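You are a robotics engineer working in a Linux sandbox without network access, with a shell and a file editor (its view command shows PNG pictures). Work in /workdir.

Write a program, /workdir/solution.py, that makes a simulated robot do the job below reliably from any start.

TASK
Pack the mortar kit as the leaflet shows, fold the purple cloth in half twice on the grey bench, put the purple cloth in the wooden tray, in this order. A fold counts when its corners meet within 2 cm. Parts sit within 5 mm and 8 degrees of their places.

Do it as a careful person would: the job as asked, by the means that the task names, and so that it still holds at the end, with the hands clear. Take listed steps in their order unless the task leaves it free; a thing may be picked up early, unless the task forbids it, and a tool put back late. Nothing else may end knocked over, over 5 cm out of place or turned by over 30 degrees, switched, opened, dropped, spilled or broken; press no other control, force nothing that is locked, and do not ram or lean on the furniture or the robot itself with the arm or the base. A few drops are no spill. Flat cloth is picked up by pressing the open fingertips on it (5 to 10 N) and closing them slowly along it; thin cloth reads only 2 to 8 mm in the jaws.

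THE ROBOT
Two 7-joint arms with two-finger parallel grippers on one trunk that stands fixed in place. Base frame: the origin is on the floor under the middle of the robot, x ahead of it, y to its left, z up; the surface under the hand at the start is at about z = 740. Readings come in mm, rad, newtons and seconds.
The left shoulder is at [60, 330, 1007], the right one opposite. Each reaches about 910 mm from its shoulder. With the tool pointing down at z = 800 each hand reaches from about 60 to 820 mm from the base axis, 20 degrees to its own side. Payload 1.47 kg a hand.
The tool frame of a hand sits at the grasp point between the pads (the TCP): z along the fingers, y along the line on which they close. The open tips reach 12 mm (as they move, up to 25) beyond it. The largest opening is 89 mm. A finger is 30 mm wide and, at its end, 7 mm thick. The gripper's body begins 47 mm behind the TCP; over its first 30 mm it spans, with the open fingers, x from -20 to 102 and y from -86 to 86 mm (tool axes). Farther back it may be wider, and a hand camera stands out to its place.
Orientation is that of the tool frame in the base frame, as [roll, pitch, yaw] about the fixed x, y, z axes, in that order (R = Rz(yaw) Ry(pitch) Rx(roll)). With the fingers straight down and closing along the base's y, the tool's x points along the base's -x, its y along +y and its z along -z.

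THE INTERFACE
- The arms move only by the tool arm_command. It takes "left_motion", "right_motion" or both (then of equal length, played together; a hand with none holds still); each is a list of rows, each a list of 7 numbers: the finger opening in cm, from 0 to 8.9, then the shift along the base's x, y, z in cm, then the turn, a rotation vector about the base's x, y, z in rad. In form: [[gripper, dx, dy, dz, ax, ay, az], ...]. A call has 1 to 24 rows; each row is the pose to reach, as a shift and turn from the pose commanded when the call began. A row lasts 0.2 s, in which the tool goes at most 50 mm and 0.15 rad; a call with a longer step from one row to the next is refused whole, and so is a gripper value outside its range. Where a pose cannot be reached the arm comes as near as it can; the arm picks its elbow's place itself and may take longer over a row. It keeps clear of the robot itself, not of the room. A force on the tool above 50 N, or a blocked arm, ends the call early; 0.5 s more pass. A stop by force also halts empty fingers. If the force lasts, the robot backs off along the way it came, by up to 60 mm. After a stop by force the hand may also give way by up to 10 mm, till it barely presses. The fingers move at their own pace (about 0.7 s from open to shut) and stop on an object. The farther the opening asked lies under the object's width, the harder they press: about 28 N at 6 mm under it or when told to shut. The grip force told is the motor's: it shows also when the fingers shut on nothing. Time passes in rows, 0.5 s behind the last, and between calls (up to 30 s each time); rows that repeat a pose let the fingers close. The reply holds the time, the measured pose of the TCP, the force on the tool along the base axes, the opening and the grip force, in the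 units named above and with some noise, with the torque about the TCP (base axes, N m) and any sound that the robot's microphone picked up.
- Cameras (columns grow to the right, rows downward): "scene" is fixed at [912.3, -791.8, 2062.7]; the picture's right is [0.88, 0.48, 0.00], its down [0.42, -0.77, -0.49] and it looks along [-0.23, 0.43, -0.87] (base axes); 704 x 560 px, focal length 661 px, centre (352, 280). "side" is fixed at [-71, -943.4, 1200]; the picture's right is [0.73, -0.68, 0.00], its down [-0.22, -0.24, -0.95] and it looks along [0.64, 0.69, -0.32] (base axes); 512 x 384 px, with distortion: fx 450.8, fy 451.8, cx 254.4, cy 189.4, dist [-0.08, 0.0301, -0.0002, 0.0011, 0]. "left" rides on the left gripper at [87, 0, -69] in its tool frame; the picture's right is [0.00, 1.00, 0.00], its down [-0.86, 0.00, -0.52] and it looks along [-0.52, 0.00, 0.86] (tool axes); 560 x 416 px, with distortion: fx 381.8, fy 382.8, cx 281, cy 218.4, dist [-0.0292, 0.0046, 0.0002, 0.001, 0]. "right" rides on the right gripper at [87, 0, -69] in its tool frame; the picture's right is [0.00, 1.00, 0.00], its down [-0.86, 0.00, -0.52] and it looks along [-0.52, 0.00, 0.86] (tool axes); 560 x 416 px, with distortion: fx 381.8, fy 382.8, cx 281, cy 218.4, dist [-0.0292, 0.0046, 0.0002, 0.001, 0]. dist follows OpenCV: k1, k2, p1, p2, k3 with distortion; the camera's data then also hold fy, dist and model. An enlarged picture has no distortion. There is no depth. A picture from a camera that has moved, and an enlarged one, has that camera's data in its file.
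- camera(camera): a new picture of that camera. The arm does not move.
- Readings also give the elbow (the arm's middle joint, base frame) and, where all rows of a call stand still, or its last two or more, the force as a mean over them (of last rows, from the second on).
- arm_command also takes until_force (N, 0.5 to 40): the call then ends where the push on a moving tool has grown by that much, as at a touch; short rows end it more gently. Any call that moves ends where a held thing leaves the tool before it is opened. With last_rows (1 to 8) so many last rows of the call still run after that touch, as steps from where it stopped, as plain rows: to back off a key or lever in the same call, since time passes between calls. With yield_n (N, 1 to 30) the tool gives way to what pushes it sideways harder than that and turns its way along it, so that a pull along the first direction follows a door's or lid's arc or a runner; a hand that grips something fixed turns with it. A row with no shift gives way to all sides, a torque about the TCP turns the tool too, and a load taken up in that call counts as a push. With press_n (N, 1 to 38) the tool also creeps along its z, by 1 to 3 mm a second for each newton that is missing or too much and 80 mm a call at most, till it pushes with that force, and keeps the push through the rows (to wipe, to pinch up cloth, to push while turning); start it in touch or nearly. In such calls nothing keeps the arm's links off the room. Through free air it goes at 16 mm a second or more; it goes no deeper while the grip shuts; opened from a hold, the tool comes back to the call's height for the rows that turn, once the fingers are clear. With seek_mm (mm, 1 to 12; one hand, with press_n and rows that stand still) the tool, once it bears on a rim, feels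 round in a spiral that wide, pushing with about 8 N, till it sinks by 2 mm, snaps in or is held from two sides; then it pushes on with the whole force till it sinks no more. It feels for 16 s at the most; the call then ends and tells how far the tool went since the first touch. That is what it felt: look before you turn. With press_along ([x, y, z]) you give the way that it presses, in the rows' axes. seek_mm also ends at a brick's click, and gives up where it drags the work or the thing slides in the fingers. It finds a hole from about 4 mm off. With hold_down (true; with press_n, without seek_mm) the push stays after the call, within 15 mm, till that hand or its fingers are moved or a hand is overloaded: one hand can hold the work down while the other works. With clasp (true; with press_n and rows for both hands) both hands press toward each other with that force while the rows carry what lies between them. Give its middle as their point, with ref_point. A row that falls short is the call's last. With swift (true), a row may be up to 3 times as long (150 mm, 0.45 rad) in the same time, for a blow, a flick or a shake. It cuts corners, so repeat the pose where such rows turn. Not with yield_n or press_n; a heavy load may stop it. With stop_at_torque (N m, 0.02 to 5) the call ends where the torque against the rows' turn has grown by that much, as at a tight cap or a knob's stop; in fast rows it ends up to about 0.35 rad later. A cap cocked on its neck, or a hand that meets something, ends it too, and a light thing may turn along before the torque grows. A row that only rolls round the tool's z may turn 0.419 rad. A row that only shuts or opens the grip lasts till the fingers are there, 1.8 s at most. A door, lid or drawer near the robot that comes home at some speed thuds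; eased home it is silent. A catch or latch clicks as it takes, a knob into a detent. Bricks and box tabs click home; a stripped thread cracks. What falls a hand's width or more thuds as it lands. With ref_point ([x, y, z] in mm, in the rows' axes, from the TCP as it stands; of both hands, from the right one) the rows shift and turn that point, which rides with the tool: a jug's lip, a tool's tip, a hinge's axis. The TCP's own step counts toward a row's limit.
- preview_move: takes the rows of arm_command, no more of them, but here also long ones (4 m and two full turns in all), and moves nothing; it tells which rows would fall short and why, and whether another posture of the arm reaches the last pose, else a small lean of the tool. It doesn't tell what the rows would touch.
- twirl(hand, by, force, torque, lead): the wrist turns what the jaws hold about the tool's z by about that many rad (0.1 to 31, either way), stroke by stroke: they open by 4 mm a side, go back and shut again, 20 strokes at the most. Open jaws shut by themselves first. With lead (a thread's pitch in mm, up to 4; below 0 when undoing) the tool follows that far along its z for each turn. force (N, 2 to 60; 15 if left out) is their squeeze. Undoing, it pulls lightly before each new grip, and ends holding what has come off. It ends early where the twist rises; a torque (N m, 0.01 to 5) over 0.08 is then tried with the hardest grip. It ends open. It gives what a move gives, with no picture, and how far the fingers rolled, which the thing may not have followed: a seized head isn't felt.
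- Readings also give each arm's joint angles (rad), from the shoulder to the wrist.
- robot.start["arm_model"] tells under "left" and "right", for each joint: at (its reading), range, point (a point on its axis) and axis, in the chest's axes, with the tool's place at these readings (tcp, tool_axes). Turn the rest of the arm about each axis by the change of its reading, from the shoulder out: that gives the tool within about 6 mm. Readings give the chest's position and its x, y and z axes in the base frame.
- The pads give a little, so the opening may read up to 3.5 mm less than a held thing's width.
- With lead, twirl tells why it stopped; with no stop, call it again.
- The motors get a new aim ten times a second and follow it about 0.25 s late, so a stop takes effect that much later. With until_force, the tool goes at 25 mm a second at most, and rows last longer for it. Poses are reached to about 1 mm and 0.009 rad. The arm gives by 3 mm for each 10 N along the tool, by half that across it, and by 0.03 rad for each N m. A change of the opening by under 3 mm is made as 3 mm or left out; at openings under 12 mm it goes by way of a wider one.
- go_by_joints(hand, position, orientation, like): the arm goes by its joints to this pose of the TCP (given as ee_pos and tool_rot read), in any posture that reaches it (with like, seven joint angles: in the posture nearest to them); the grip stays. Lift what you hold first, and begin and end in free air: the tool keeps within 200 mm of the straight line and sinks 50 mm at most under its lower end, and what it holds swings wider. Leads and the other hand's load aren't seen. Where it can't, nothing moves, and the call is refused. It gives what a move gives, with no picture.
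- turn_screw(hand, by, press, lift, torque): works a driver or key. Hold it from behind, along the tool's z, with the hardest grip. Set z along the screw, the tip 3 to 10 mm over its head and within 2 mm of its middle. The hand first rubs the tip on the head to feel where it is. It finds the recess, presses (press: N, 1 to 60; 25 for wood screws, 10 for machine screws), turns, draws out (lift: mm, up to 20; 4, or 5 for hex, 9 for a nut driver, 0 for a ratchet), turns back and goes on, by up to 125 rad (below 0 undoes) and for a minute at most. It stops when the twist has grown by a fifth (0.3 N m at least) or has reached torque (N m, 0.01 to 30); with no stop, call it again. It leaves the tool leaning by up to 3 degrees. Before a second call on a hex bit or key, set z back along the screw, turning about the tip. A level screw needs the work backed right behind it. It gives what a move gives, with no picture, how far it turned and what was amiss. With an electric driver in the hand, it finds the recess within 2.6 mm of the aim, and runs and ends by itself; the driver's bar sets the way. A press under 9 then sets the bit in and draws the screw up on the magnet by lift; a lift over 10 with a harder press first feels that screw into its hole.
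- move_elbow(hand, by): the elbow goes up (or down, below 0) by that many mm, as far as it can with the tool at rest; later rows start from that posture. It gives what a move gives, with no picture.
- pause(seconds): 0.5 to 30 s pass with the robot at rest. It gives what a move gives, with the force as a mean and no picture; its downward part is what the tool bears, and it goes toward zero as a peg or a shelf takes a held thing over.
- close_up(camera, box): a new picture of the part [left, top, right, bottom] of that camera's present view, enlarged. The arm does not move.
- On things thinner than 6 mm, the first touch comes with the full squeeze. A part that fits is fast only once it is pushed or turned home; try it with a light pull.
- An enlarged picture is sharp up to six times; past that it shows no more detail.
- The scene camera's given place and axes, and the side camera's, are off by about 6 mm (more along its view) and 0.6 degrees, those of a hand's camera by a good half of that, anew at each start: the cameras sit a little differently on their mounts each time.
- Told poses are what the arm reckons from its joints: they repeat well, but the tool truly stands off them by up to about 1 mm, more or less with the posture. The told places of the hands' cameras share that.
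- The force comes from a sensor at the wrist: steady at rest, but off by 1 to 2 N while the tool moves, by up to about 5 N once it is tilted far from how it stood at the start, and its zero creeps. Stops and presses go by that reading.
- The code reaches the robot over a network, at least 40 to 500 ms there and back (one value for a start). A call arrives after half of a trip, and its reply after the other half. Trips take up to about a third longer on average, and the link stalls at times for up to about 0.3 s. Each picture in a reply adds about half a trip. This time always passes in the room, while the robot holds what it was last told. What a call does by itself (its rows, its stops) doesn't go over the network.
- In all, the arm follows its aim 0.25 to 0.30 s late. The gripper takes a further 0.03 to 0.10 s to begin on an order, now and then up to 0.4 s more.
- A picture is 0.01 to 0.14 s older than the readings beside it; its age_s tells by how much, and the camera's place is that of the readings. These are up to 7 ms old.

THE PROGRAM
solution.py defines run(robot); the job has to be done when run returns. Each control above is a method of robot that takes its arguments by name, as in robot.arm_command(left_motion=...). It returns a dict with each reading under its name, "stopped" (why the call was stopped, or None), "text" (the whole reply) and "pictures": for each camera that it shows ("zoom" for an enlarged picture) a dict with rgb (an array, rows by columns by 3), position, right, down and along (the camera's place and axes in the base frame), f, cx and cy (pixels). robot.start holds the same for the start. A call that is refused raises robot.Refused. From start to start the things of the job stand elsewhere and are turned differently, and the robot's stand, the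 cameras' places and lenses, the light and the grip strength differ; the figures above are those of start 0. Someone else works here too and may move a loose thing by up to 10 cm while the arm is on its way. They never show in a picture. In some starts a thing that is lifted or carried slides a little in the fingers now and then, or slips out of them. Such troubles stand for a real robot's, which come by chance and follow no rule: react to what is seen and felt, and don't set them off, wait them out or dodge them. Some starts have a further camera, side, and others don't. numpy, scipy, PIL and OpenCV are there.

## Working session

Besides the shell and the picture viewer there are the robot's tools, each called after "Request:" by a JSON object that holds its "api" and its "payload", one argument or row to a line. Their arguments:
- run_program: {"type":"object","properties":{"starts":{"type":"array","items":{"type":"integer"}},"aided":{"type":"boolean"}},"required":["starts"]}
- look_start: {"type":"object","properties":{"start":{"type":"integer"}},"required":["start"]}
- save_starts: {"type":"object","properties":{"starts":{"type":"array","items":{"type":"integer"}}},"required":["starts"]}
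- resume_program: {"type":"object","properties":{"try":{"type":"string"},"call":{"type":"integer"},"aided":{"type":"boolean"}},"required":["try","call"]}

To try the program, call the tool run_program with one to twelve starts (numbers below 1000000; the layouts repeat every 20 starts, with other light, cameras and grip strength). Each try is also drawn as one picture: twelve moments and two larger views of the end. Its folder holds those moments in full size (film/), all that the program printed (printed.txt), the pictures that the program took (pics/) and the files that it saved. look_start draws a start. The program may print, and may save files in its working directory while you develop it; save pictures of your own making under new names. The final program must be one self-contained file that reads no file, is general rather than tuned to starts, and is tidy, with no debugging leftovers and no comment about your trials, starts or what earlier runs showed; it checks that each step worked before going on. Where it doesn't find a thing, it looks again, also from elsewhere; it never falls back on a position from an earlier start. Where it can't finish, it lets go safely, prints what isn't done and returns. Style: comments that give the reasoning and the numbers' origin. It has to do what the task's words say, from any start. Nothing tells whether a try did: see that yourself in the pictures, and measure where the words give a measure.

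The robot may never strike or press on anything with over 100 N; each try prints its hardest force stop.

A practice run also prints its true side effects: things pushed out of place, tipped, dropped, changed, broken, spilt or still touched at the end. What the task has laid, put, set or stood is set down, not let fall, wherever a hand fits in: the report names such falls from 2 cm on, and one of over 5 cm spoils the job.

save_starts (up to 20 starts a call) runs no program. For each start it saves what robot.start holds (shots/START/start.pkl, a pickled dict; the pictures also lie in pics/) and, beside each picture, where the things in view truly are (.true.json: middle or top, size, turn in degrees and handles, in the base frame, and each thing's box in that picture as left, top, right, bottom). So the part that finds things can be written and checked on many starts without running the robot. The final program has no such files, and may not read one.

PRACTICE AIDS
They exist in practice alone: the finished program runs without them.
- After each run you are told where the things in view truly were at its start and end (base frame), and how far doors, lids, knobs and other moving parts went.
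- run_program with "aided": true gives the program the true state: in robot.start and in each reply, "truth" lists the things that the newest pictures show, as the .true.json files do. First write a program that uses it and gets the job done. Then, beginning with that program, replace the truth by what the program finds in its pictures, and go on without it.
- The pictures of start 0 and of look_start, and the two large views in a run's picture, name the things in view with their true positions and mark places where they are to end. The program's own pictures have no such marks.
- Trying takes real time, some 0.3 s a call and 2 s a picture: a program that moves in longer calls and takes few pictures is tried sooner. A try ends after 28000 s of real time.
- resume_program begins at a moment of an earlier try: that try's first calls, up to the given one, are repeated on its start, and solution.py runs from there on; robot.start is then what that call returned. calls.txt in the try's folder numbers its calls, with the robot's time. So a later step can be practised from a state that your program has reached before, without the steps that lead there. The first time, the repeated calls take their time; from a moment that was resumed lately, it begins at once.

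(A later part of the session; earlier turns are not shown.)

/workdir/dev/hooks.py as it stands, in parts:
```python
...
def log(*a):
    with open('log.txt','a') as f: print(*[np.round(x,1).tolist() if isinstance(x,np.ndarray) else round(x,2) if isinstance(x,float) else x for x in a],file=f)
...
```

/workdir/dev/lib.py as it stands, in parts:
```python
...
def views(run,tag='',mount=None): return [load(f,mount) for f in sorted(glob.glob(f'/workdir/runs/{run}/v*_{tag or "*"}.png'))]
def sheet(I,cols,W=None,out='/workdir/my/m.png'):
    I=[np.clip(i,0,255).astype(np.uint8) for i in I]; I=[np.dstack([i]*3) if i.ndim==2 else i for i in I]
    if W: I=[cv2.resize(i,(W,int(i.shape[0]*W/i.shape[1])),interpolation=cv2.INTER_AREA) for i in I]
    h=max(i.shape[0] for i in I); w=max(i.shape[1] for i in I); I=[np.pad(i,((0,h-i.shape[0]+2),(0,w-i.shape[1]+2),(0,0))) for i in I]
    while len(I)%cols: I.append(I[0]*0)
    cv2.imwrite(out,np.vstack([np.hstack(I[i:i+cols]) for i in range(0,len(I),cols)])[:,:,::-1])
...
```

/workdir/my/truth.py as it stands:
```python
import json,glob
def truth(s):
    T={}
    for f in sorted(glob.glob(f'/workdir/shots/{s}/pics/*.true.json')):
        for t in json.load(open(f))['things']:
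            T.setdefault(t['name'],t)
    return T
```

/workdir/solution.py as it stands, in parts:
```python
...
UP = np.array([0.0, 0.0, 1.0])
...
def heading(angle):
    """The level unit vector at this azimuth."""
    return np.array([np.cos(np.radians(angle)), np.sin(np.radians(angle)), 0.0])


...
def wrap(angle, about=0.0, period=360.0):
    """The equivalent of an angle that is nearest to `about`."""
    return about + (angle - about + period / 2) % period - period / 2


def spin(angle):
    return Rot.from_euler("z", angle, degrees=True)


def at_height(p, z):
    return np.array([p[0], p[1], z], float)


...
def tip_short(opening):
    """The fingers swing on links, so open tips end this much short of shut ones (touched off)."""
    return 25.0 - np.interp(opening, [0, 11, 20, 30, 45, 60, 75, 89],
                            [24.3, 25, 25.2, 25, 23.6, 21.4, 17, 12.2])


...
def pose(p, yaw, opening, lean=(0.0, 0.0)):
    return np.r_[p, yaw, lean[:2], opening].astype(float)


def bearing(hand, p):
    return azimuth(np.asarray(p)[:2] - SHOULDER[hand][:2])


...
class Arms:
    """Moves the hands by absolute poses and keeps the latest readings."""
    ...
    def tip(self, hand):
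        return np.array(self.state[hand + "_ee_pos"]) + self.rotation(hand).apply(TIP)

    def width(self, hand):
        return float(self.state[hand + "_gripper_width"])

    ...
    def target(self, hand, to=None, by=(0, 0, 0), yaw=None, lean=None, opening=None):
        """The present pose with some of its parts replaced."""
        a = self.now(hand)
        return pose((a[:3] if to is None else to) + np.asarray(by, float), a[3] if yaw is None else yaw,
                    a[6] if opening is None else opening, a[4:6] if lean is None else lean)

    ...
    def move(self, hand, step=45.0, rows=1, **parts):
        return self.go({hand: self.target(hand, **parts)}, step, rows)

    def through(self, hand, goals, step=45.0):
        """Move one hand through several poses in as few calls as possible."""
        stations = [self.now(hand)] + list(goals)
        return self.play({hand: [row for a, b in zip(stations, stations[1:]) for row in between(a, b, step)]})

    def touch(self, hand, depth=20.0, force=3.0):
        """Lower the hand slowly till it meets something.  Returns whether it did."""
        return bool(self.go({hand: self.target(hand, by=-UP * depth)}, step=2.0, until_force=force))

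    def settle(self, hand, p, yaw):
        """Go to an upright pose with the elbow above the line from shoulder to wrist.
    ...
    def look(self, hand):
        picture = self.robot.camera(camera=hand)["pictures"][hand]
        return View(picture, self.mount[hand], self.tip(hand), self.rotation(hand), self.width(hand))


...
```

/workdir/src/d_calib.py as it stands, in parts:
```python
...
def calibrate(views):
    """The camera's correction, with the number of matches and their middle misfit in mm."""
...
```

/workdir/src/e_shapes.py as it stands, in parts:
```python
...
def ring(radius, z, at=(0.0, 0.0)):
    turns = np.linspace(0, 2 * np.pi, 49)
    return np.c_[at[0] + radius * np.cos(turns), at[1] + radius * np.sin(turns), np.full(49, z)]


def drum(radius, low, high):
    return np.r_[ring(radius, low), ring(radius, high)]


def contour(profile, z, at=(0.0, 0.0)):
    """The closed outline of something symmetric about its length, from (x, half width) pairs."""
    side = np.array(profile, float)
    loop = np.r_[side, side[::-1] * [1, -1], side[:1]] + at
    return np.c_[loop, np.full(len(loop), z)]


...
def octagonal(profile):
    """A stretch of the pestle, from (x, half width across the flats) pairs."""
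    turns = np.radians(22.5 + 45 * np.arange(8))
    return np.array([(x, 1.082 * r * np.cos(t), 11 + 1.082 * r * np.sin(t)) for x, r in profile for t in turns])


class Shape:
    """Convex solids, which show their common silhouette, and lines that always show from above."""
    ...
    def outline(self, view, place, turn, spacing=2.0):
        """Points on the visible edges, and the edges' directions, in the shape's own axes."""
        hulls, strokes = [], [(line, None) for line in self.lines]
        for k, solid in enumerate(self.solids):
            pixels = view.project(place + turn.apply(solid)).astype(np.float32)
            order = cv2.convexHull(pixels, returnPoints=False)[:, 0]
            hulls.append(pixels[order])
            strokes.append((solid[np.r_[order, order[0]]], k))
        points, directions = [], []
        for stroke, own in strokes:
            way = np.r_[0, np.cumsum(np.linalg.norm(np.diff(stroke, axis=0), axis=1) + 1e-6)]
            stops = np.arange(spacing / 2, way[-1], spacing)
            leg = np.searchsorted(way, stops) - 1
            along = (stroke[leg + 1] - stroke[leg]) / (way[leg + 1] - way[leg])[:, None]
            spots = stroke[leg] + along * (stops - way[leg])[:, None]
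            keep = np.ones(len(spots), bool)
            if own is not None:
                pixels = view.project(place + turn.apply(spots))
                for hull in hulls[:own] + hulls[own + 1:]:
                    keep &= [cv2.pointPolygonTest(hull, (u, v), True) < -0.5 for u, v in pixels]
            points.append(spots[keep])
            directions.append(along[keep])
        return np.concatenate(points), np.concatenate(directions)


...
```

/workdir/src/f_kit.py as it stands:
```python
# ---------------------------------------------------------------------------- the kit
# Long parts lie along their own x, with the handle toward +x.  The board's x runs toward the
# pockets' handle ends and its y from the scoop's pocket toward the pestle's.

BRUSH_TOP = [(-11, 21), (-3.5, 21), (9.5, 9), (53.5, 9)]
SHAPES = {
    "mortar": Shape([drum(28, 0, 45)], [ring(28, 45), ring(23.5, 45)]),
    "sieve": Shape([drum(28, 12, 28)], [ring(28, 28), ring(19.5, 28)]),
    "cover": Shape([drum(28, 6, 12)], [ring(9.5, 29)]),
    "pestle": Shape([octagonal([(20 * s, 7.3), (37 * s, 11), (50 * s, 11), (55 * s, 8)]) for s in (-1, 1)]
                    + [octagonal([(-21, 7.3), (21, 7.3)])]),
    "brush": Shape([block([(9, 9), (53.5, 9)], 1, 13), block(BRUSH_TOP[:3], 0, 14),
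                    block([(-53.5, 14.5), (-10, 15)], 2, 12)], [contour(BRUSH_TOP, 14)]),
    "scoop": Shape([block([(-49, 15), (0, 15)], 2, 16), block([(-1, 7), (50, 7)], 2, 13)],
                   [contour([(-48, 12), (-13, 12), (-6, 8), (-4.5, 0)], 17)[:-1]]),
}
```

```bash
cd /workdir; sed -i 's/keep &= \[cv2.pointPolygonTest(hull, (u, v), True) < -0.5 for u, v in pixels\]/keep \&= np.array([cv2.pointPolygonTest(hull, (u, v), True) for u, v in pixels]) < -0.5/' src/e_shapes.py; sed -i '/^for n,p in/,/^print(.edge/d' /tmp/a.py; python3 /tmp/a.py 2>&1 | grep -v Warn; cp /tmp/a.py dev/tune.py; cat exp/base.py | head -80
```

```text
pestle (array([20.25,  7.3 , 36.5 , 47.75, 52.25,  8.75,  2.  , -0.25,  0.  ]), np.float64(0.679))
cover (array([28.  ,  7.  , 12.5 ,  6.75,  0.25,  0.75]), np.float64(0.609))
sieve (array([28.  , 14.25, 18.  , 18.  , 26.5 , -0.25,  0.25]), np.float64(0.633))
mortar (array([27.75,  2.  , 23.25, 22.  , 43.  , -0.25,  0.  ]), np.float64(0.66))
import numpy as np, cv2, pickle, time
from scipy.spatial.transform import Rotation as Rot
def tool(yaw,lx=0.0,ly=0.0):
    # yaw: azimuth of the camera side; (lx,ly): degrees by which the fingers point toward +x, +y
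    return Rot.from_rotvec([ly,-lx,0],degrees=True)*Rot.from_euler('z',yaw,degrees=True)*Rot.from_euler('x',180,degrees=True)
def log(*a):
    with open('log.txt','a') as f: print(*a,file=f)
TIP=np.array([0,0,25.])
def unit(v): return np.array(v)/np.linalg.norm(v)
def az(v): return np.degrees(np.arctan2(v[1],v[0]))
class Rig:
    # positions are those of the shut fingertips
    def __init__(s,robot):
        s.robot=robot; s.st=robot.start; s.open={'left':88.8,'right':88.8}
        s.ori={'left':np.array([-180.,0,0]),'right':np.array([180.,0,0])}
        if 'arm_model' not in s.st or s.st['t']>0:
          for h in s.ori:
                z=s.R(h).apply([0,0,1]); a=np.degrees(np.arccos(-z[2])); l=z[:2]/max(np.linalg.norm(z[:2]),1e-9)*a
                x=(Rot.from_rotvec([l[1],-l[0],0],degrees=True).inv()*s.R(h)).apply([1,0,0]); y=az(x)
                j7=np.degrees(s.st[h+'_joint angles'][6])*(1 if h=='left' else -1)
                y+=360*round((j7-y)/360)
                s.ori[h]=np.r_[y,l]
                w=s.st[h+'_gripper_width']; s.open[h]=w if s.st[h+'_grasp_force']<5 else 0
        s.n=0
    def p(s,h): return np.array(s.st[h+'_ee_pos'])+s.R(h).apply(TIP)
    def R(s,h): return Rot.from_euler('xyz',s.st[h+'_tool_rot'])
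    def path(s,paths,**kw):
        # paths: hand -> rows of [x,y,z,yaw,lx,ly,open]
        base={h:(np.array(s.st[h+'_ee_pos']),s.R(h)) for h in paths}
        n=len(next(iter(paths.values())))
        for i in range(0,n,24):
            a={}
            for h,P in paths.items():
                p0,R0=base[h]; rows=[]
                for v in P[i:i+24]:
                    R=tool(*v[3:6]); p=np.array(v[:3])-R.apply(TIP)
                    rows.append([float(np.clip(v[6]/10,0,8.9)),*((p-p0)/10),*(R*R0.inv()).as_rotvec()])
                a[h+'_motion']=rows; base[h]=(p,R); s.open[h]=v[6]; s.ori[h]=np.array(v[3:6])
            s.st=s.robot.arm_command(**a,**kw); s.n+=1
            for h in paths:
                if not s.st['stopped'] and 'press_n' not in kw and np.linalg.norm(base[h][0]-s.st[h+'_ee_pos'])>12: log('SHORT',h,np.round(base[h][0]),np.round(s.st[h+'_joint angles'],2),s.st['text'][:400].replace('\n',' | '))
            if s.st['stopped']:
                if 'as much as was asked' not in s.st['stopped']: log('STOP',s.st['stopped'][:90])
                break
        return s.st
    def now(s,h):
        z=s.R(h).apply([0,0,1]); a=np.degrees(np.arccos(np.clip(-z[2],-1,1))); l=z[:2]/max(np.linalg.norm(z[:2]),1e-9)*a
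        y=az((Rot.from_rotvec([l[1],-l[0],0],degrees=True).inv()*s.R(h)).apply([1,0,0])); y+=360*round((s.ori[h][0]-y)/360)
        o=np.r_[y,l]
        if np.abs(o-s.ori[h]).max()>1: s.ori[h]=o
        return np.r_[s.p(h),s.ori[h],s.open[h]]
    def go(s,step=40,rows=1,kw={},**T):
        A={};n=rows
        for h,t in T.items():
            a=s.now(h)
            b=np.r_[t.get('p',a[:3])+np.array(t.get('d',[0,0,0])),t.get('yaw',a[3]),t.get('lean',a[4:6]),t.get('open',a[6])]
            n=max(n,int(np.linalg.norm(b[:3]-a[:3])/step)+1,int(np.linalg.norm(b[3:6]-a[3:6])/7.3)+1)
            A[h]=(a,b)
        return s.path({h:np.linspace(a,b,n+1)[1:] for h,(a,b) in A.items()},**kw)
    def reset(s,h,p,yaw):
        sg=1 if h=='left' else -1; p=np.array(p,float)+[0,0,25]; d=p-[60,330*sg,1007]; b=np.arctan2(d[1],d[0])
        r,z=np.hypot(*d[:2])-76,d[2]+247; D=np.hypot(r,z); A,B=297.7,351.2
        j2=np.pi/2-np.arctan2(z,r)-np.arccos((A*A+D*D-B*B)/(2*A*D))-.177; j4=3.541-np.arccos((A*A+B*B-D*D)/(2*A*B))
        like=[-sg*b,j2,0,j4,0,np.pi-j2-j4,sg*(np.radians(yaw)-b)]
        t=s.st['t']; s.st=s.robot.go_by_joints(hand=h,position=list(p),orientation=list(tool(yaw).as_euler('xyz')),like=like); s.n+=1
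        s.ori[h]=np.array([yaw,0.,0]); log('reset',h,np.round(like,2),np.round(s.st[h+'_joint angles'],2),round(s.st['t']-t,1))
    def joints(s): log('J',*[np.round(s.st[h+'_joint angles'],2) for h in ('left','right')])
    def say(s,tag,*H):
        t=s.st; log(f"[{s.n}] {tag}",*[f"{h[0]}: p={np.round(s.p(h)).astype(int).tolist()} F={np.round(t[h+'_force']).astype(int).tolist()} w={t[h+'_gripper_width']}" for h in H or ('left','right')])
    def shot(s,name,cam='scene',box=None):
        r=s.robot.camera(camera=cam) if box is None else s.robot.close_up(camera=cam,box=[int(b) for b in box]); s.n+=1
        p=next(iter(r['pictures'].values())); cv2.imwrite(name+'.png',p['rgb'][:,:,::-1])
        s.T={t['name']:t for t in r.get('truth',[])}
        return p
    def corners(s,tag='',cam='scene',box=None):
        s.shot(tag,cam,box); c=s.T['purple cloth']; C=np.array(c['own_corners']); log(tag,C.astype(int).tolist(),'top',c['top_z'],'open',c.get('lies_open'),{k:v for k,v in c.items() if k not in('name','centre','corners','top_z','own_corners','lies_open','box')}); return C
    def pinch(s,shift,force=7,n=6):
        for h in shift:
            s.go(step=2,kw=dict(until_force=3),**{h:dict(d=[0,0,-20])})
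        P={}
```

```bash
cd /workdir; python3 - <<'E'
s=open('src/f_kit.py').read()
s=s.replace('Shape([drum(28, 0, 45)], [ring(28, 45), ring(23.5, 45)])','Shape([drum(28, 1, 45)], [ring(28, 45), ring(23.3, 45)])')
s=s.replace('Shape([drum(28, 12, 28)], [ring(28, 28), ring(19.5, 28)])','Shape([drum(28, 13, 28)], [ring(28, 28), ring(19.3, 28), ring(18, 26.5)])')
s=s.replace('Shape([drum(28, 6, 12)], [ring(9.5, 29)])','Shape([drum(28, 7, 12.5)], [ring(7, 29)])')
s=s.replace('''Shape([octagonal([(20 * s, 7.3), (37 * s, 11), (50 * s, 11), (55 * s, 8)]) for s in (-1, 1)]
                    + [octagonal([(-21, 7.3), (21, 7.3)])]),''','''Shape([octagonal(PESTLE_HEAD), octagonal(PESTLE_HEAD * [-1, 1]), octagonal([(-21, 7.3), (21, 7.3)])]),''')
s=s.replace('SHAPES = {','PESTLE_HEAD = np.array([(20, 7.3), (36.5, 11), (48, 11), (52.3, 8.7), (55, 2)])\nSHAPES = {')
s+='''BOARD_TOP = 28.0
POCKETS = {
    "mortar": ring(30.7, BOARD_TOP, (-66.6, 49.6)),
    "pestle": contour([(-57.1, 13.2), (57.1, 13.2)], BOARD_TOP, (37.5, 52.6)),
    "brush": contour([(-57.3, 22.3), (9.2, 22.3), (9.2, 10.7), (57.3, 10.7)], BOARD_TOP, (8.0, -9.3)),
    "scoop": contour([(-51.7, 16.7), (1.7, 16.7), (1.7, 8.7), (51.7, 8.7)], BOARD_TOP, (17.5, -62.3)),
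}
BOARD = Shape([], [*POCKETS.values(), contour([(-106.3, 88), (106.3, 88)], BOARD_TOP)])
'''
open('src/f_kit.py','w').write(s)
E
cat > dev/k1.py <<'E'
NAMES=dict(mortar='brass mortar',sieve='cup sieve',cover='knobbed cover',pestle='brass pestle',brush='small brush',scoop='powder scoop')
G=dict(mortar=(56,0,22,45,(-66.6,49.6),28),sieve=(56,0,16,28,(-66.6,49.6),58),cover=(19,0,15,29,(-66.6,49.6),74),pestle=(15,0,6,22,(37.5,52.6),28),brush=(18,26,6,14,(8,-9.3),28),scoop=(30,-15,6,17,(17.5,-62.3),28))
def tr(g,n,tag):
    t=TRUTH[NAMES[n]]; h='left'
    log(' ',tag,n,'rel',np.array(t['centre'])-g.tip(h),t['centre'],'yaw',t.get('yaw'),'tilt',t.get('tilt'),t['foot_top_z'],'w',g.width(h),'F',g.state[h+'_force'],'t',g.state['t'])
def run(robot):
    g=Arms(robot); TRUTH.update({t['name']:t for t in robot.start['truth']}); h='left'
    g.settle('right',np.array([400,-480,1000.]),0); g.settle('left',np.array([560,430,1010.]),0); V=[g.look(h,'s')]
    for p,y in (((440,220,1010),-90),((560,0,1010),0),((400,50,1010),90)):
        g.move(h,to=np.array(p,float),yaw=y); V.append(g.look(h,'s'))
    m,n,e=calibrate(V); g.mount[h]=m; log('cal',m[:3],np.degrees(m[3:]),n,e)
    B=at_height(TRUTH['kit board']['centre'],740)
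    g.move(h,to=B+[0,-40,170],yaw=-90); v=g.look(h,'board')
    q,s=fit(BOARD,[v],lambda q:(B+[q[0],q[1],0],spin(-90+q[2]*.6)),[6,6,3]); log('board',q,s); B=B+[q[0],q[1],0]; by=-90+q[2]*.6
    for n,(w,gx,gz,H,seat,rim) in G.items():
      for attempt in range(2):
        t=TRUTH[NAMES[n]]; c=at_height(t['centre'],740); rnd=n in('mortar','sieve','cover')
        ty=t.get('yaw',0)
        y=wrap(ty,bearing(h,c),180) if not rnd else -90
        op=w+20 if w>50 else 40 if w<20 else 50
        g.through(h,[g.target(h,to=at_height(g.tip(h),860)),pose(at_height(c-heading(y)*10,860),y,op),pose(at_height(c-heading(y)*10,740+H+45),y,op)]); v=g.look(h,n+'-hover')
        t=TRUTH[NAMES[n]]
        if np.linalg.norm(at_height(t['centre'],740)-c)>4: log('MOVED',n,c,t); continue
        q,s=fit(SHAPES[n],[v],lambda q:(c+[q[0],q[1],0],spin(ty+q[2]*1.3)),[6,6,0 if rnd else 4]); log(n,q,s)
        c=c+[q[0],q[1],0]; ty+=q[2]*1.3
        if not rnd: y=wrap(ty,y,180)
        p=c+heading(ty)*gx+UP*(gz-tip_short(w))
        g.through(h,[pose(at_height(p,740+H+15),y,op),pose(p,y,op)],step=25)
        g.move(h,opening=w-10,rows=5); g.look(h,n+'-grip'); tr(g,n,'grip')
        off=spin(-y).apply(c-g.tip(h)); rel=ty-y
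        why=g.move(h,by=[0,0,38],step=15); g.look(h,n+'-lift'); tr(g,n,'lift')
        y2=-90 if rnd else wrap(by-rel,0); S=B+spin(by).apply([*seat,0]); 
        goal=at_height(S,740+rim+8)-spin(y2).apply(off)
        way=[pose(at_height(B+[-130,0,0],g.tip(h)[2]),y2,w-10)] if n!='mortar' else []
        if n in('sieve','cover'): way+=[pose(at_height(S+[-100,0,0],goal[2]),y2,w-10)]
        why=g.through(h,way+[pose(goal,y2,w-10)],step=30); g.look(h,n+'-over'); tr(g,n,'over')
        if abs(g.width(h)-w)>5: log('LOST',n,TRUTH[NAMES[n]]); g.move(h,opening=op,by=[0,0,60]); g.look(h,n+'-lost'); log(TRUTH[NAMES[n]]); continue
        ok=g.touch(h,depth=32,force=3); g.look(h,n+'-down'); tr(g,n,'down')
        g.move(h,opening=w+12,rows=3); g.move(h,by=[0,0,50],step=20); g.look(h,n+'-left'); tr(g,n,'left'); log('  seat',S); break
    g.move(h,to=B+[0,-40,170],yaw=-90); v=g.look(h,'done')
E
cat src/*.py dev/hooks.py dev/k1.py > solution.py
```

```text
(no output)
```

Request:
{"api": "run_program", "payload": {
  "starts": [1],
  "aided": true
}}

```text
start 1: the program ran to its end; ended at 170 s after 100 calls; force stops 0; side effects: none; picture: runs/030_start1/film.png
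truly, at the start (base frame, mm): brass mortar middle [526.0, 528.0, 762.0], turned -14.0 degrees; cup sieve middle [450.0, 276.0, 754.0], turned 8.0 degrees; knobbed cover middle [378.0, 105.0, 754.0], turned 73.0 degrees; brass pestle middle [371.0, 436.0, 751.0], turned -60.0 degrees; small brush middle [315.0, 214.0, 747.0], turned 116.0 degrees; powder scoop middle [346.0, -62.0, 748.0], turned -166.0 degrees; purple cloth middle [565.0, -69.0, 741.0], its own corners [[407.0, -245.0, 741.0], [689.0, -263.0, 741.0], [717.0, 100.0, 741.0], [434.0, 117.0, 741.0]], 100% lying open; grey bench top [620.0, -50.0, 740.0], turned -90.0 degrees; wipe tray top [612.0, -449.0, 745.0], turned -116.0 degrees; wooden tray middle [612.0, -449.0, 755.0], turned -116.0 degrees; kit board middle [587.0, 278.0, 754.0], turned -90.0 degrees
truly, at the end (base frame, mm): brass mortar middle [636.0, 343.0, 774.0], turned -14.0 degrees; cup sieve middle [635.0, 343.0, 797.0], turned 8.0 degrees; knobbed cover middle [635.0, 344.0, 818.0], turned 73.0 degrees; brass pestle middle [639.0, 239.0, 770.0], turned -90.0 degrees; small brush middle [578.0, 270.0, 770.0], turned -90.0 degrees; powder scoop middle [525.0, 259.0, 771.0], turned -90.0 degrees; purple cloth middle [565.0, -69.0, 741.0], its own corners [[407.0, -245.0, 741.0], [689.0, -263.0, 741.0], [717.0, 100.0, 741.0], [434.0, 117.0, 741.0]], 100% lying open; grey bench top [620.0, -50.0, 740.0], turned -90.0 degrees; wipe tray top [612.0, -449.0, 745.0], turned -116.0 degrees; kit board middle [587.0, 278.0, 754.0], turned -90.0 degrees; kit leaflet middle [843.0, 308.0, 873.0], turned -93.0 degrees; wooden tray middle [612.0, -449.0, 755.0], turned -116.0 degrees
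```

```bash
cd /workdir; cat runs/030_start1/log.txt; cat > /tmp/a.py <<'E'
exec(open('/workdir/dev/lib.py').read())
V=views('030_start1','*-over')+views('030_start1','*-left')
sheet([v.rgb for v in V],4,420)
E
python3 /tmp/a.py
```

```text
cal [0.1, -1.0, -4.4] [0.1, 0.2, -0.0] 282 0.14
board [-0.2, -0.8, 0.0] 0.57
mortar [-0.6, -0.4, 0.0] 0.59
  grip mortar rel [-0.1, 0.7, 2.7] [525.0, 528.0, 762.0] yaw -14.0 tilt 0 [740.0, 785.0] w 55.4 F [0.1, 0.1, -0.1] t 37.9
  lift mortar rel [-0.2, -0.1, 3.7] [525.0, 527.0, 800.0] yaw -14.0 tilt 0 [778.0, 823.0] w 55.4 F [-0.3, -0.2, -4.7] t 39.9
  over mortar rel [0.0, -0.8, 2.9] [636.0, 342.0, 798.0] yaw -14.0 tilt 0 [775.0, 820.0] w 55.4 F [0.2, 0.0, -4.9] t 42.8
  down mortar rel [-0.3, -0.4, 2.7] [636.0, 343.0, 774.0] yaw -14.0 tilt 0 [752.0, 797.0] w 55.4 F [0.0, -0.2, -2.3] t 47.2
  left mortar rel [0.8, -0.1, -46.7] [636.0, 343.0, 774.0] yaw -14.0 tilt 0 [752.0, 797.0] w 67.9 F [-0.1, -0.4, 0.1] t 51.0
  seat [636.4, 343.8, 740.0]
sieve [-0.7, 0.2, 0.0] 0.47
  grip sieve rel [0.4, 0.3, 0.7] [449.0, 276.0, 754.0] yaw 8.0 tilt 0 [740.0, 768.0] w 55.4 F [0.3, 0.0, -0.1] t 58.7
  lift sieve rel [0.4, 0.2, 1.5] [449.0, 276.0, 792.0] yaw 8.0 tilt 0 [777.0, 806.0] w 55.4 F [-0.4, 0.0, -0.7] t 60.7
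  over sieve rel [-0.3, 0.4, 0.5] [635.0, 343.0, 820.0] yaw 8.0 tilt 0 [806.0, 835.0] w 55.4 F [-0.2, -0.1, -0.8] t 63.9
  down sieve rel [0.4, 0.2, 0.9] [636.0, 343.0, 797.0] yaw 8.0 tilt 0 [783.0, 811.0] w 55.4 F [0.0, -0.1, 0.0] t 68.2
  left sieve rel [0.2, -0.4, -48.8] [635.0, 343.0, 797.0] yaw 8.0 tilt 0 [783.0, 811.0] w 67.9 F [-0.1, -0.3, -0.2] t 72.0
  seat [636.4, 343.8, 740.0]
cover [-0.3, 0.4, 0.0] 0.56
  grip cover rel [0.6, -0.4, -0.0] [377.0, 105.0, 755.0] yaw 73.0 tilt 0 [740.0, 769.0] w 17.9 F [0.0, -0.3, -0.1] t 79.8
  lift cover rel [-0.0, 0.3, -0.7] [377.0, 105.0, 793.0] yaw 73.0 tilt 0 [779.0, 808.0] w 17.9 F [-0.1, -0.1, -0.2] t 81.8
  over cover rel [-0.0, -0.1, -0.3] [635.0, 344.0, 837.0] yaw 73.0 tilt 0 [822.0, 851.0] w 17.9 F [-0.2, 0.1, -0.6] t 86.2
  down cover rel [0.3, -0.2, -0.5] [635.0, 344.0, 818.0] yaw 73.0 tilt 0 [804.0, 833.0] w 17.9 F [0.1, -0.2, 0.4] t 89.8
  left cover rel [0.9, 0.4, -50.8] [635.0, 344.0, 818.0] yaw 73.0 tilt 0 [804.0, 833.0] w 30.4 F [0.0, -0.1, -0.4] t 93.5
  seat [636.4, 343.8, 740.0]
pestle [-0.8, 0.0, 0.0] 0.67
  grip pestle rel [0.6, -0.8, 4.3] [371.0, 435.0, 751.0] yaw -60.0 tilt 0 [740.0, 762.0] w 14.8 F [0.1, -0.1, -0.1] t 102.0
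  lift pestle rel [1.2, -0.2, 4.3] [371.0, 435.0, 789.0] yaw -60.0 tilt 0 [778.0, 800.0] w 14.8 F [0.0, -0.2, -3.1] t 104.0
  over pestle rel [-0.0, 0.0, 4.6] [640.0, 239.0, 787.0] yaw -90.0 tilt 0 [776.0, 798.0] w 14.8 F [0.2, -0.1, -2.6] t 108.2
  down pestle rel [-0.3, 0.2, 4.1] [639.0, 239.0, 772.0] yaw -90.0 tilt 0 [761.0, 784.0] w 14.8 F [0.3, -0.4, -2.5] t 111.5
  left pestle rel [0.3, 0.2, -47.9] [639.0, 239.0, 770.0] yaw -90.0 tilt 0 [759.0, 781.0] w 26.5 F [-0.1, -0.1, -0.3] t 115.4
  seat [639.4, 239.7, 740.0]
brush [-0.3, 0.1, -0.3] 0.54
  grip brush rel [11.7, -23.7, 0.6] [315.0, 214.0, 747.0] yaw 116.0 tilt 0 [740.0, 754.0] w 19.1 F [0.2, -0.1, 0.0] t 123.7
  lift brush rel [11.7, -23.3, 1.3] [315.0, 214.0, 785.0] yaw 116.0 tilt 0 [778.0, 792.0] w 19.1 F [-0.3, -0.3, -0.7] t 125.7
  over brush rel [-0.9, 26.2, 0.4] [577.0, 270.0, 783.0] yaw -90.0 tilt 0 [776.0, 790.0] w 19.1 F [0.0, -0.1, -0.3] t 133.1
  down brush rel [0.2, 26.5, 0.8] [578.0, 270.0, 770.0] yaw -90.0 tilt 0 [763.0, 777.0] w 19.1 F [-0.1, -0.2, 0.2] t 136.3
  left brush rel [0.8, 26.9, -48.4] [578.0, 270.0, 770.0] yaw -90.0 tilt 0 [763.0, 777.0] w 30.4 F [-0.6, -0.1, -0.1] t 139.9
  seat [577.5, 269.2, 740.0]
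scoop [0.0, -0.6, 0.2] 0.5
  grip scoop rel [-14.4, -3.5, 3.7] [346.0, -63.0, 749.0] yaw -166.0 tilt 0 [740.0, 757.0] w 30.0 F [-0.2, -0.3, 0.0] t 149.5
  lift scoop rel [-14.2, -4.3, 2.2] [346.0, -63.0, 786.0] yaw -166.0 tilt 1 [777.0, 795.0] w 30.0 F [-0.2, -0.2, -0.3] t 151.5
  over scoop rel [-0.3, -14.0, 1.8] [525.0, 260.0, 783.0] yaw -90.0 tilt 1 [774.0, 792.0] w 30.0 F [0.1, -0.1, -0.3] t 155.9
  down scoop rel [0.2, -14.9, 2.1] [525.0, 259.0, 772.0] yaw -90.0 tilt 1 [763.0, 781.0] w 30.0 F [-0.1, -0.2, 0.4] t 158.8
  left scoop rel [0.5, -15.3, -48.5] [525.0, 259.0, 771.0] yaw -90.0 tilt 0 [763.0, 780.0] w 41.7 F [0.0, -0.2, -0.4] t 162.6
  seat [524.5, 259.7, 740.0]
```

View /workdir/my/m.png

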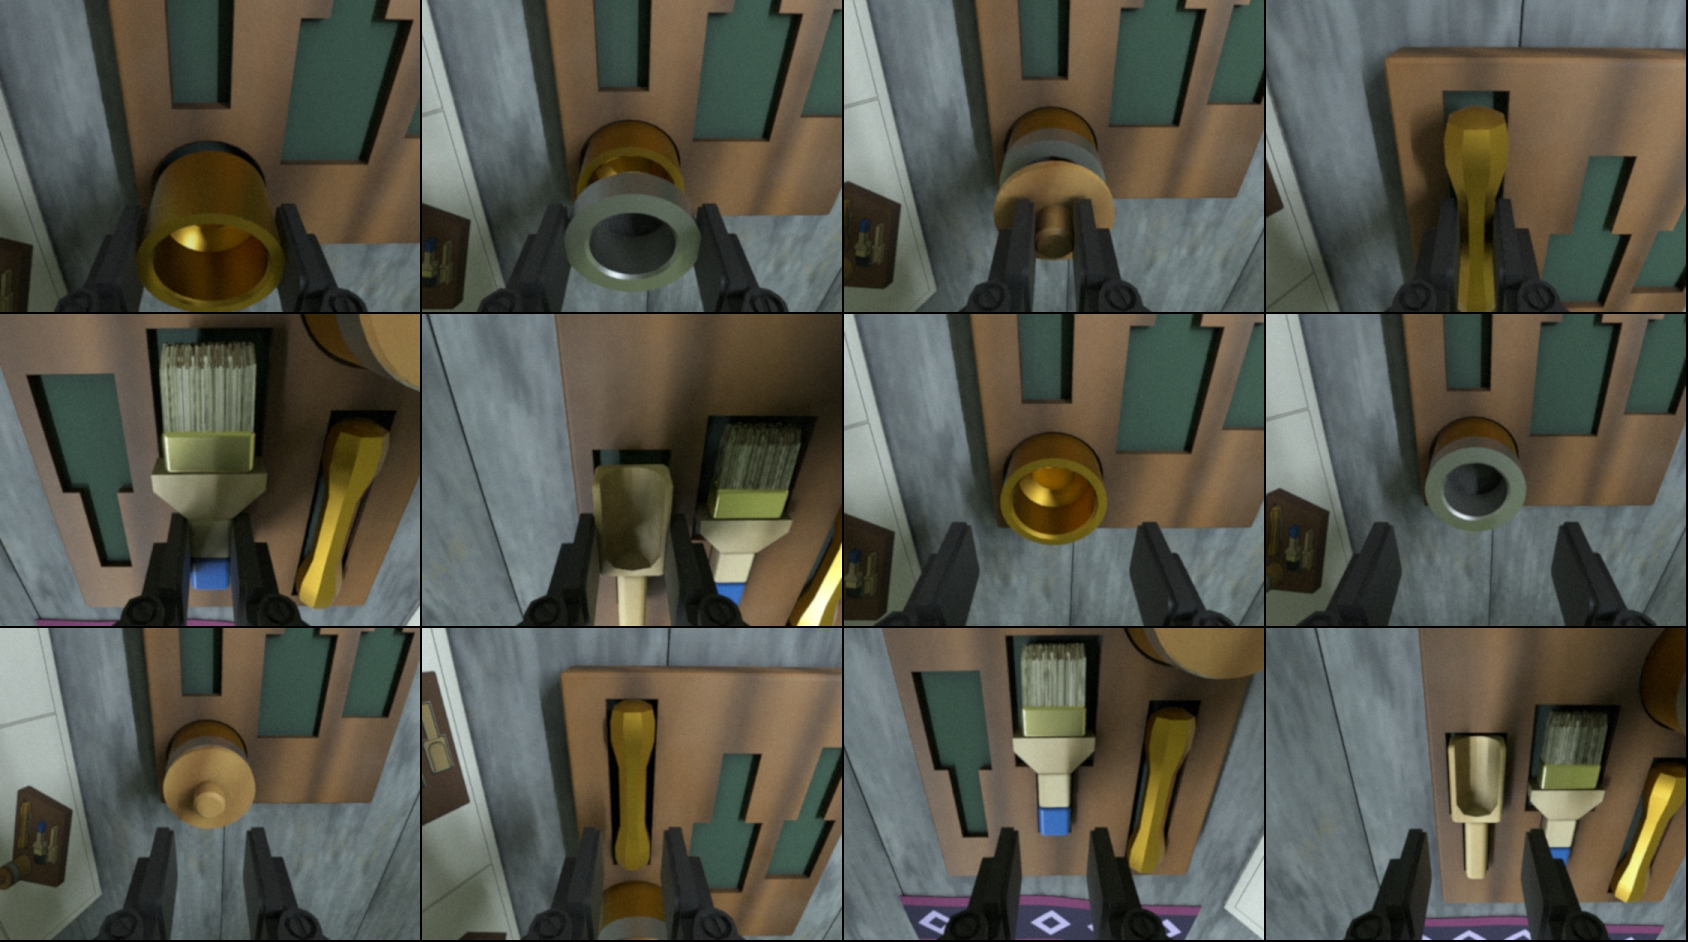

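```bash
cd /workdir
cat > /tmp/a.py <<'E'
exec(open('/workdir/dev/lib.py').read()); exec(open('/workdir/my/truth.py').read().split('if __name__')[0])
I=[]
for s in range(20):
    T=truth(s); im=np.full((380,680,3),255,np.uint8)
    def px(P): P=np.atleast_2d(P); return np.c_[(680-P[:,1])/2,(920-P[:,0])/2].astype(np.int32)
    def rect(t,c):
        a,b=t['size'][:2]; P=np.array(t.get('centre',t.get('top')))+spin(t['yaw']).apply([[a/2,b/2,0],[a/2,-b/2,0],[-a/2,-b/2,0],[-a/2,b/2,0]]); cv2.polylines(im,[px(P)],True,c,2)
    for n,t in T.items():
        if n=='purple cloth': cv2.polylines(im,[px(np.array(t['own_corners']))],True,(150,0,150),2)
        elif n in [NAMES[k] for k in('mortar','sieve','cover')]: cv2.circle(im,tuple(px(np.array(t['centre']))[0].tolist()),14,dict(b=(200,150,0),c=(90,90,90),k=(250,100,0))[n[0]],-1)
        elif n in ('kit leaflet','wipe tray'): continue
        elif 'size' in t: rect(t,{'brass pestle':(200,150,0),'small brush':(0,0,255),'powder scoop':(250,100,0)}.get(n,(0,0,0)))
    cv2.putText(im,str(s),(5,30),0,1,(255,0,0),2); I.append(im)
sheet(I,4,420)
E
python3 /tmp/a.py
```

```text
(no output)
```

View /workdir/my/m.png

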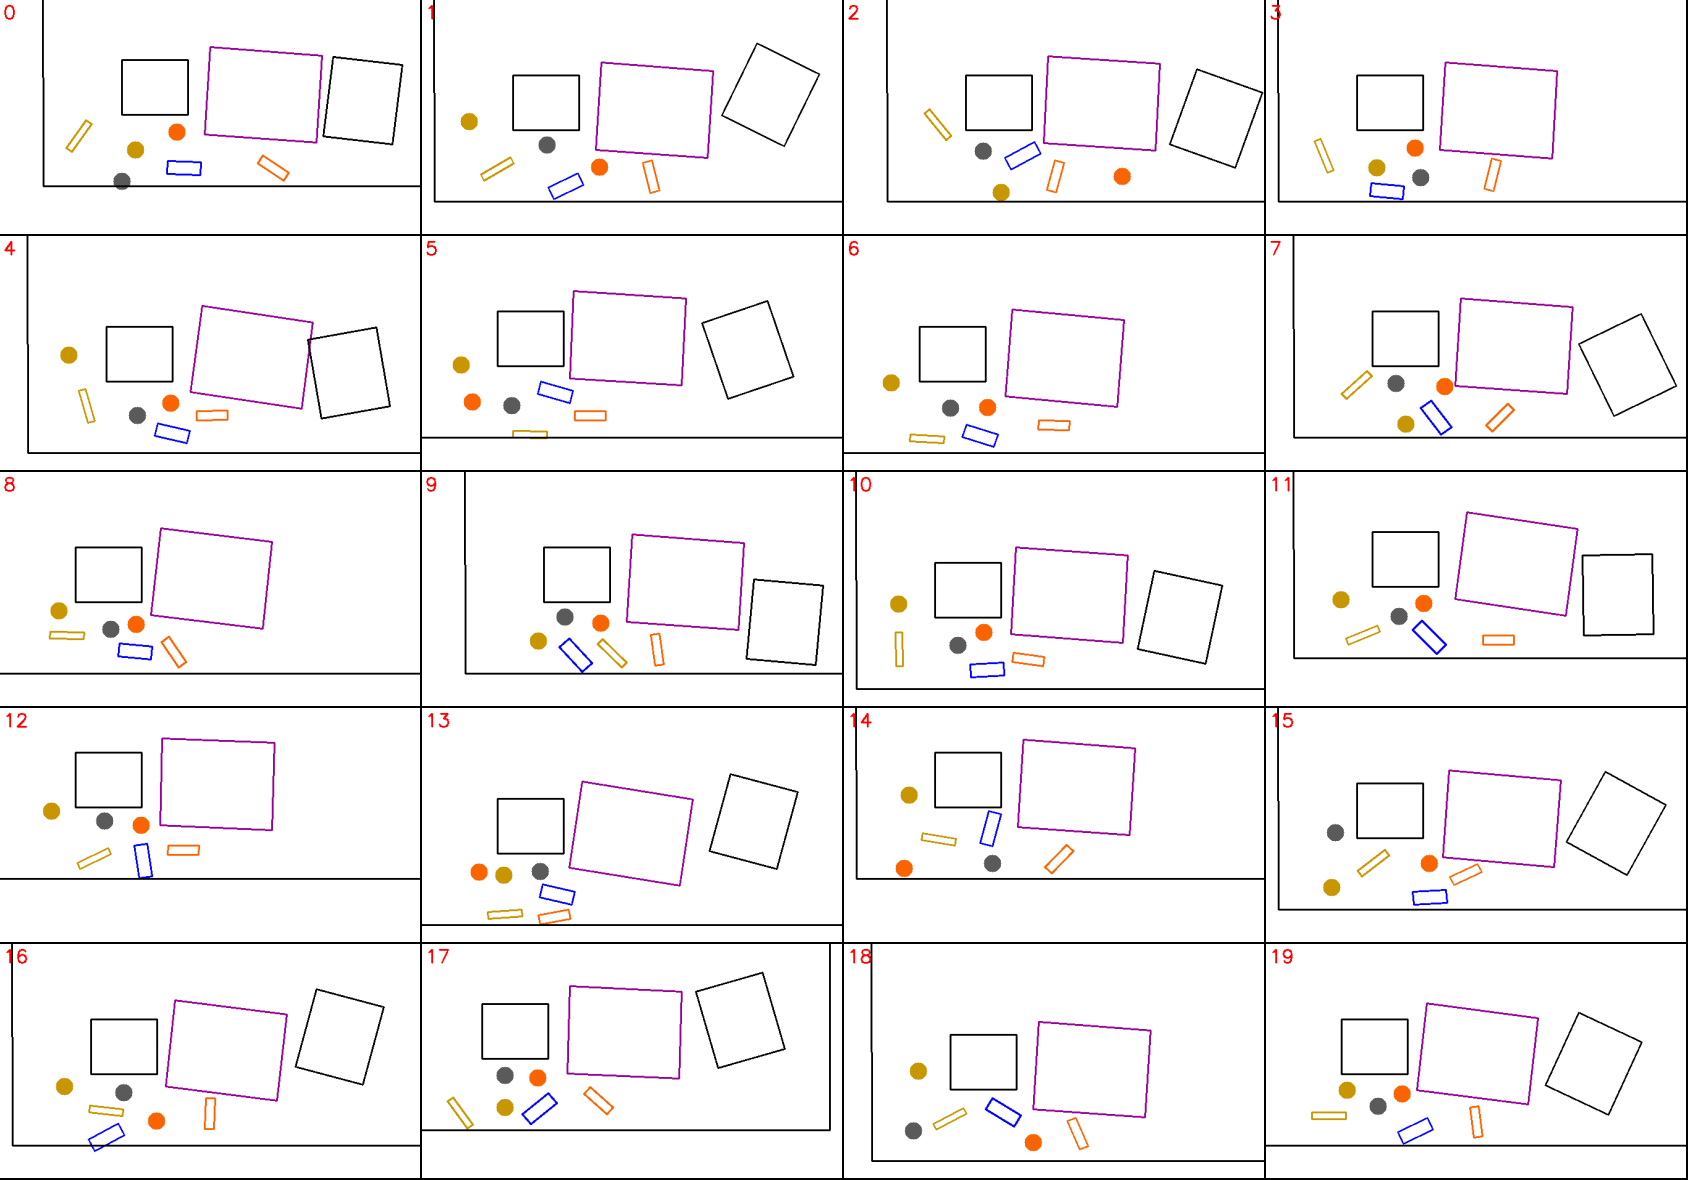

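```bash
cd /workdir; python3 - <<'E'
s=open('dev/k1.py').read()
a=s.index("    g.settle('right'"); b=s.index("    B=at_height(TRUTH['kit board']")
s=s[:a]+'''    g.settle('right',np.array([500,-330,1030.]),90); g.settle('left',np.array([500,330,1030.]),-90)
    for hh,sg in (('right',-1),('left',1)):
        V=[]
        for x,yy,y in ((500,330,-90),(480,60,-90),(560,150,0),(480,0,90),(480,380,90)):
            g.move(hh,to=np.array([x,sg*yy,1030.]),yaw=sg*y); V.append(g.look(hh,'s'+hh[0]))
        m,n,e=calibrate(V); g.mount[hh]=m; log('cal',m[:3],np.degrees(m[3:]),n,e)
        if hh=='right': g.move(hh,to=np.array([400,-500,1000.]),yaw=0)
'''+s[b:]
s=s.replace("y=wrap(ty,bearing(h,c),180) if not rnd else -90\n        op=w+20 if w>50 else 40 if w<20 else 50","""op=w+16
        O=np.concatenate([dense(TRUTH[k]) for k in [*NAMES.values(),'kit board'] if k!=NAMES[n]])
        y=wrap(ty,bearing(h,c),180) if not rnd else max(range(-135,91,15),key=lambda y:min(clearance(c+UP*gz,y,op,O),12)-abs(y+90)/100)
        log('clear',y,clearance(c+heading(ty)*gx+UP*gz,y,op,O))""")
s=s.replace("def run(robot):","""def dense(t):
    a,b=t['size'][0]/2,t['size'][1]/2; L=ring(a,0) if a==b else contour([(-a,b),(a,b)],0)
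    return at_height(t['centre'],t['foot_top_z'][1])+spin(t['yaw']).apply(Shape([],[L]).outline(None,0,0,4)[0])
def clearance(tip,yaw,opening,points):
    q=spin(-yaw).apply(points-tip); gaps=[60]
    for back,front,side,low in ((-15,15,opening/2+8,0),(-15,15,opening/2+20,14),(-56,102,86,65)):
        p=q[q[:,2]>low-3]
        gaps+=list(np.maximum(np.maximum(back-p[:,0],p[:,0]-front),np.abs(p[:,1])-side))
    return min(gaps)
def run(robot):""")
open('dev/k1.py','w').write(s)
E
cat src/*.py dev/hooks.py dev/k1.py > solution.py
```

```text
(no output)
```

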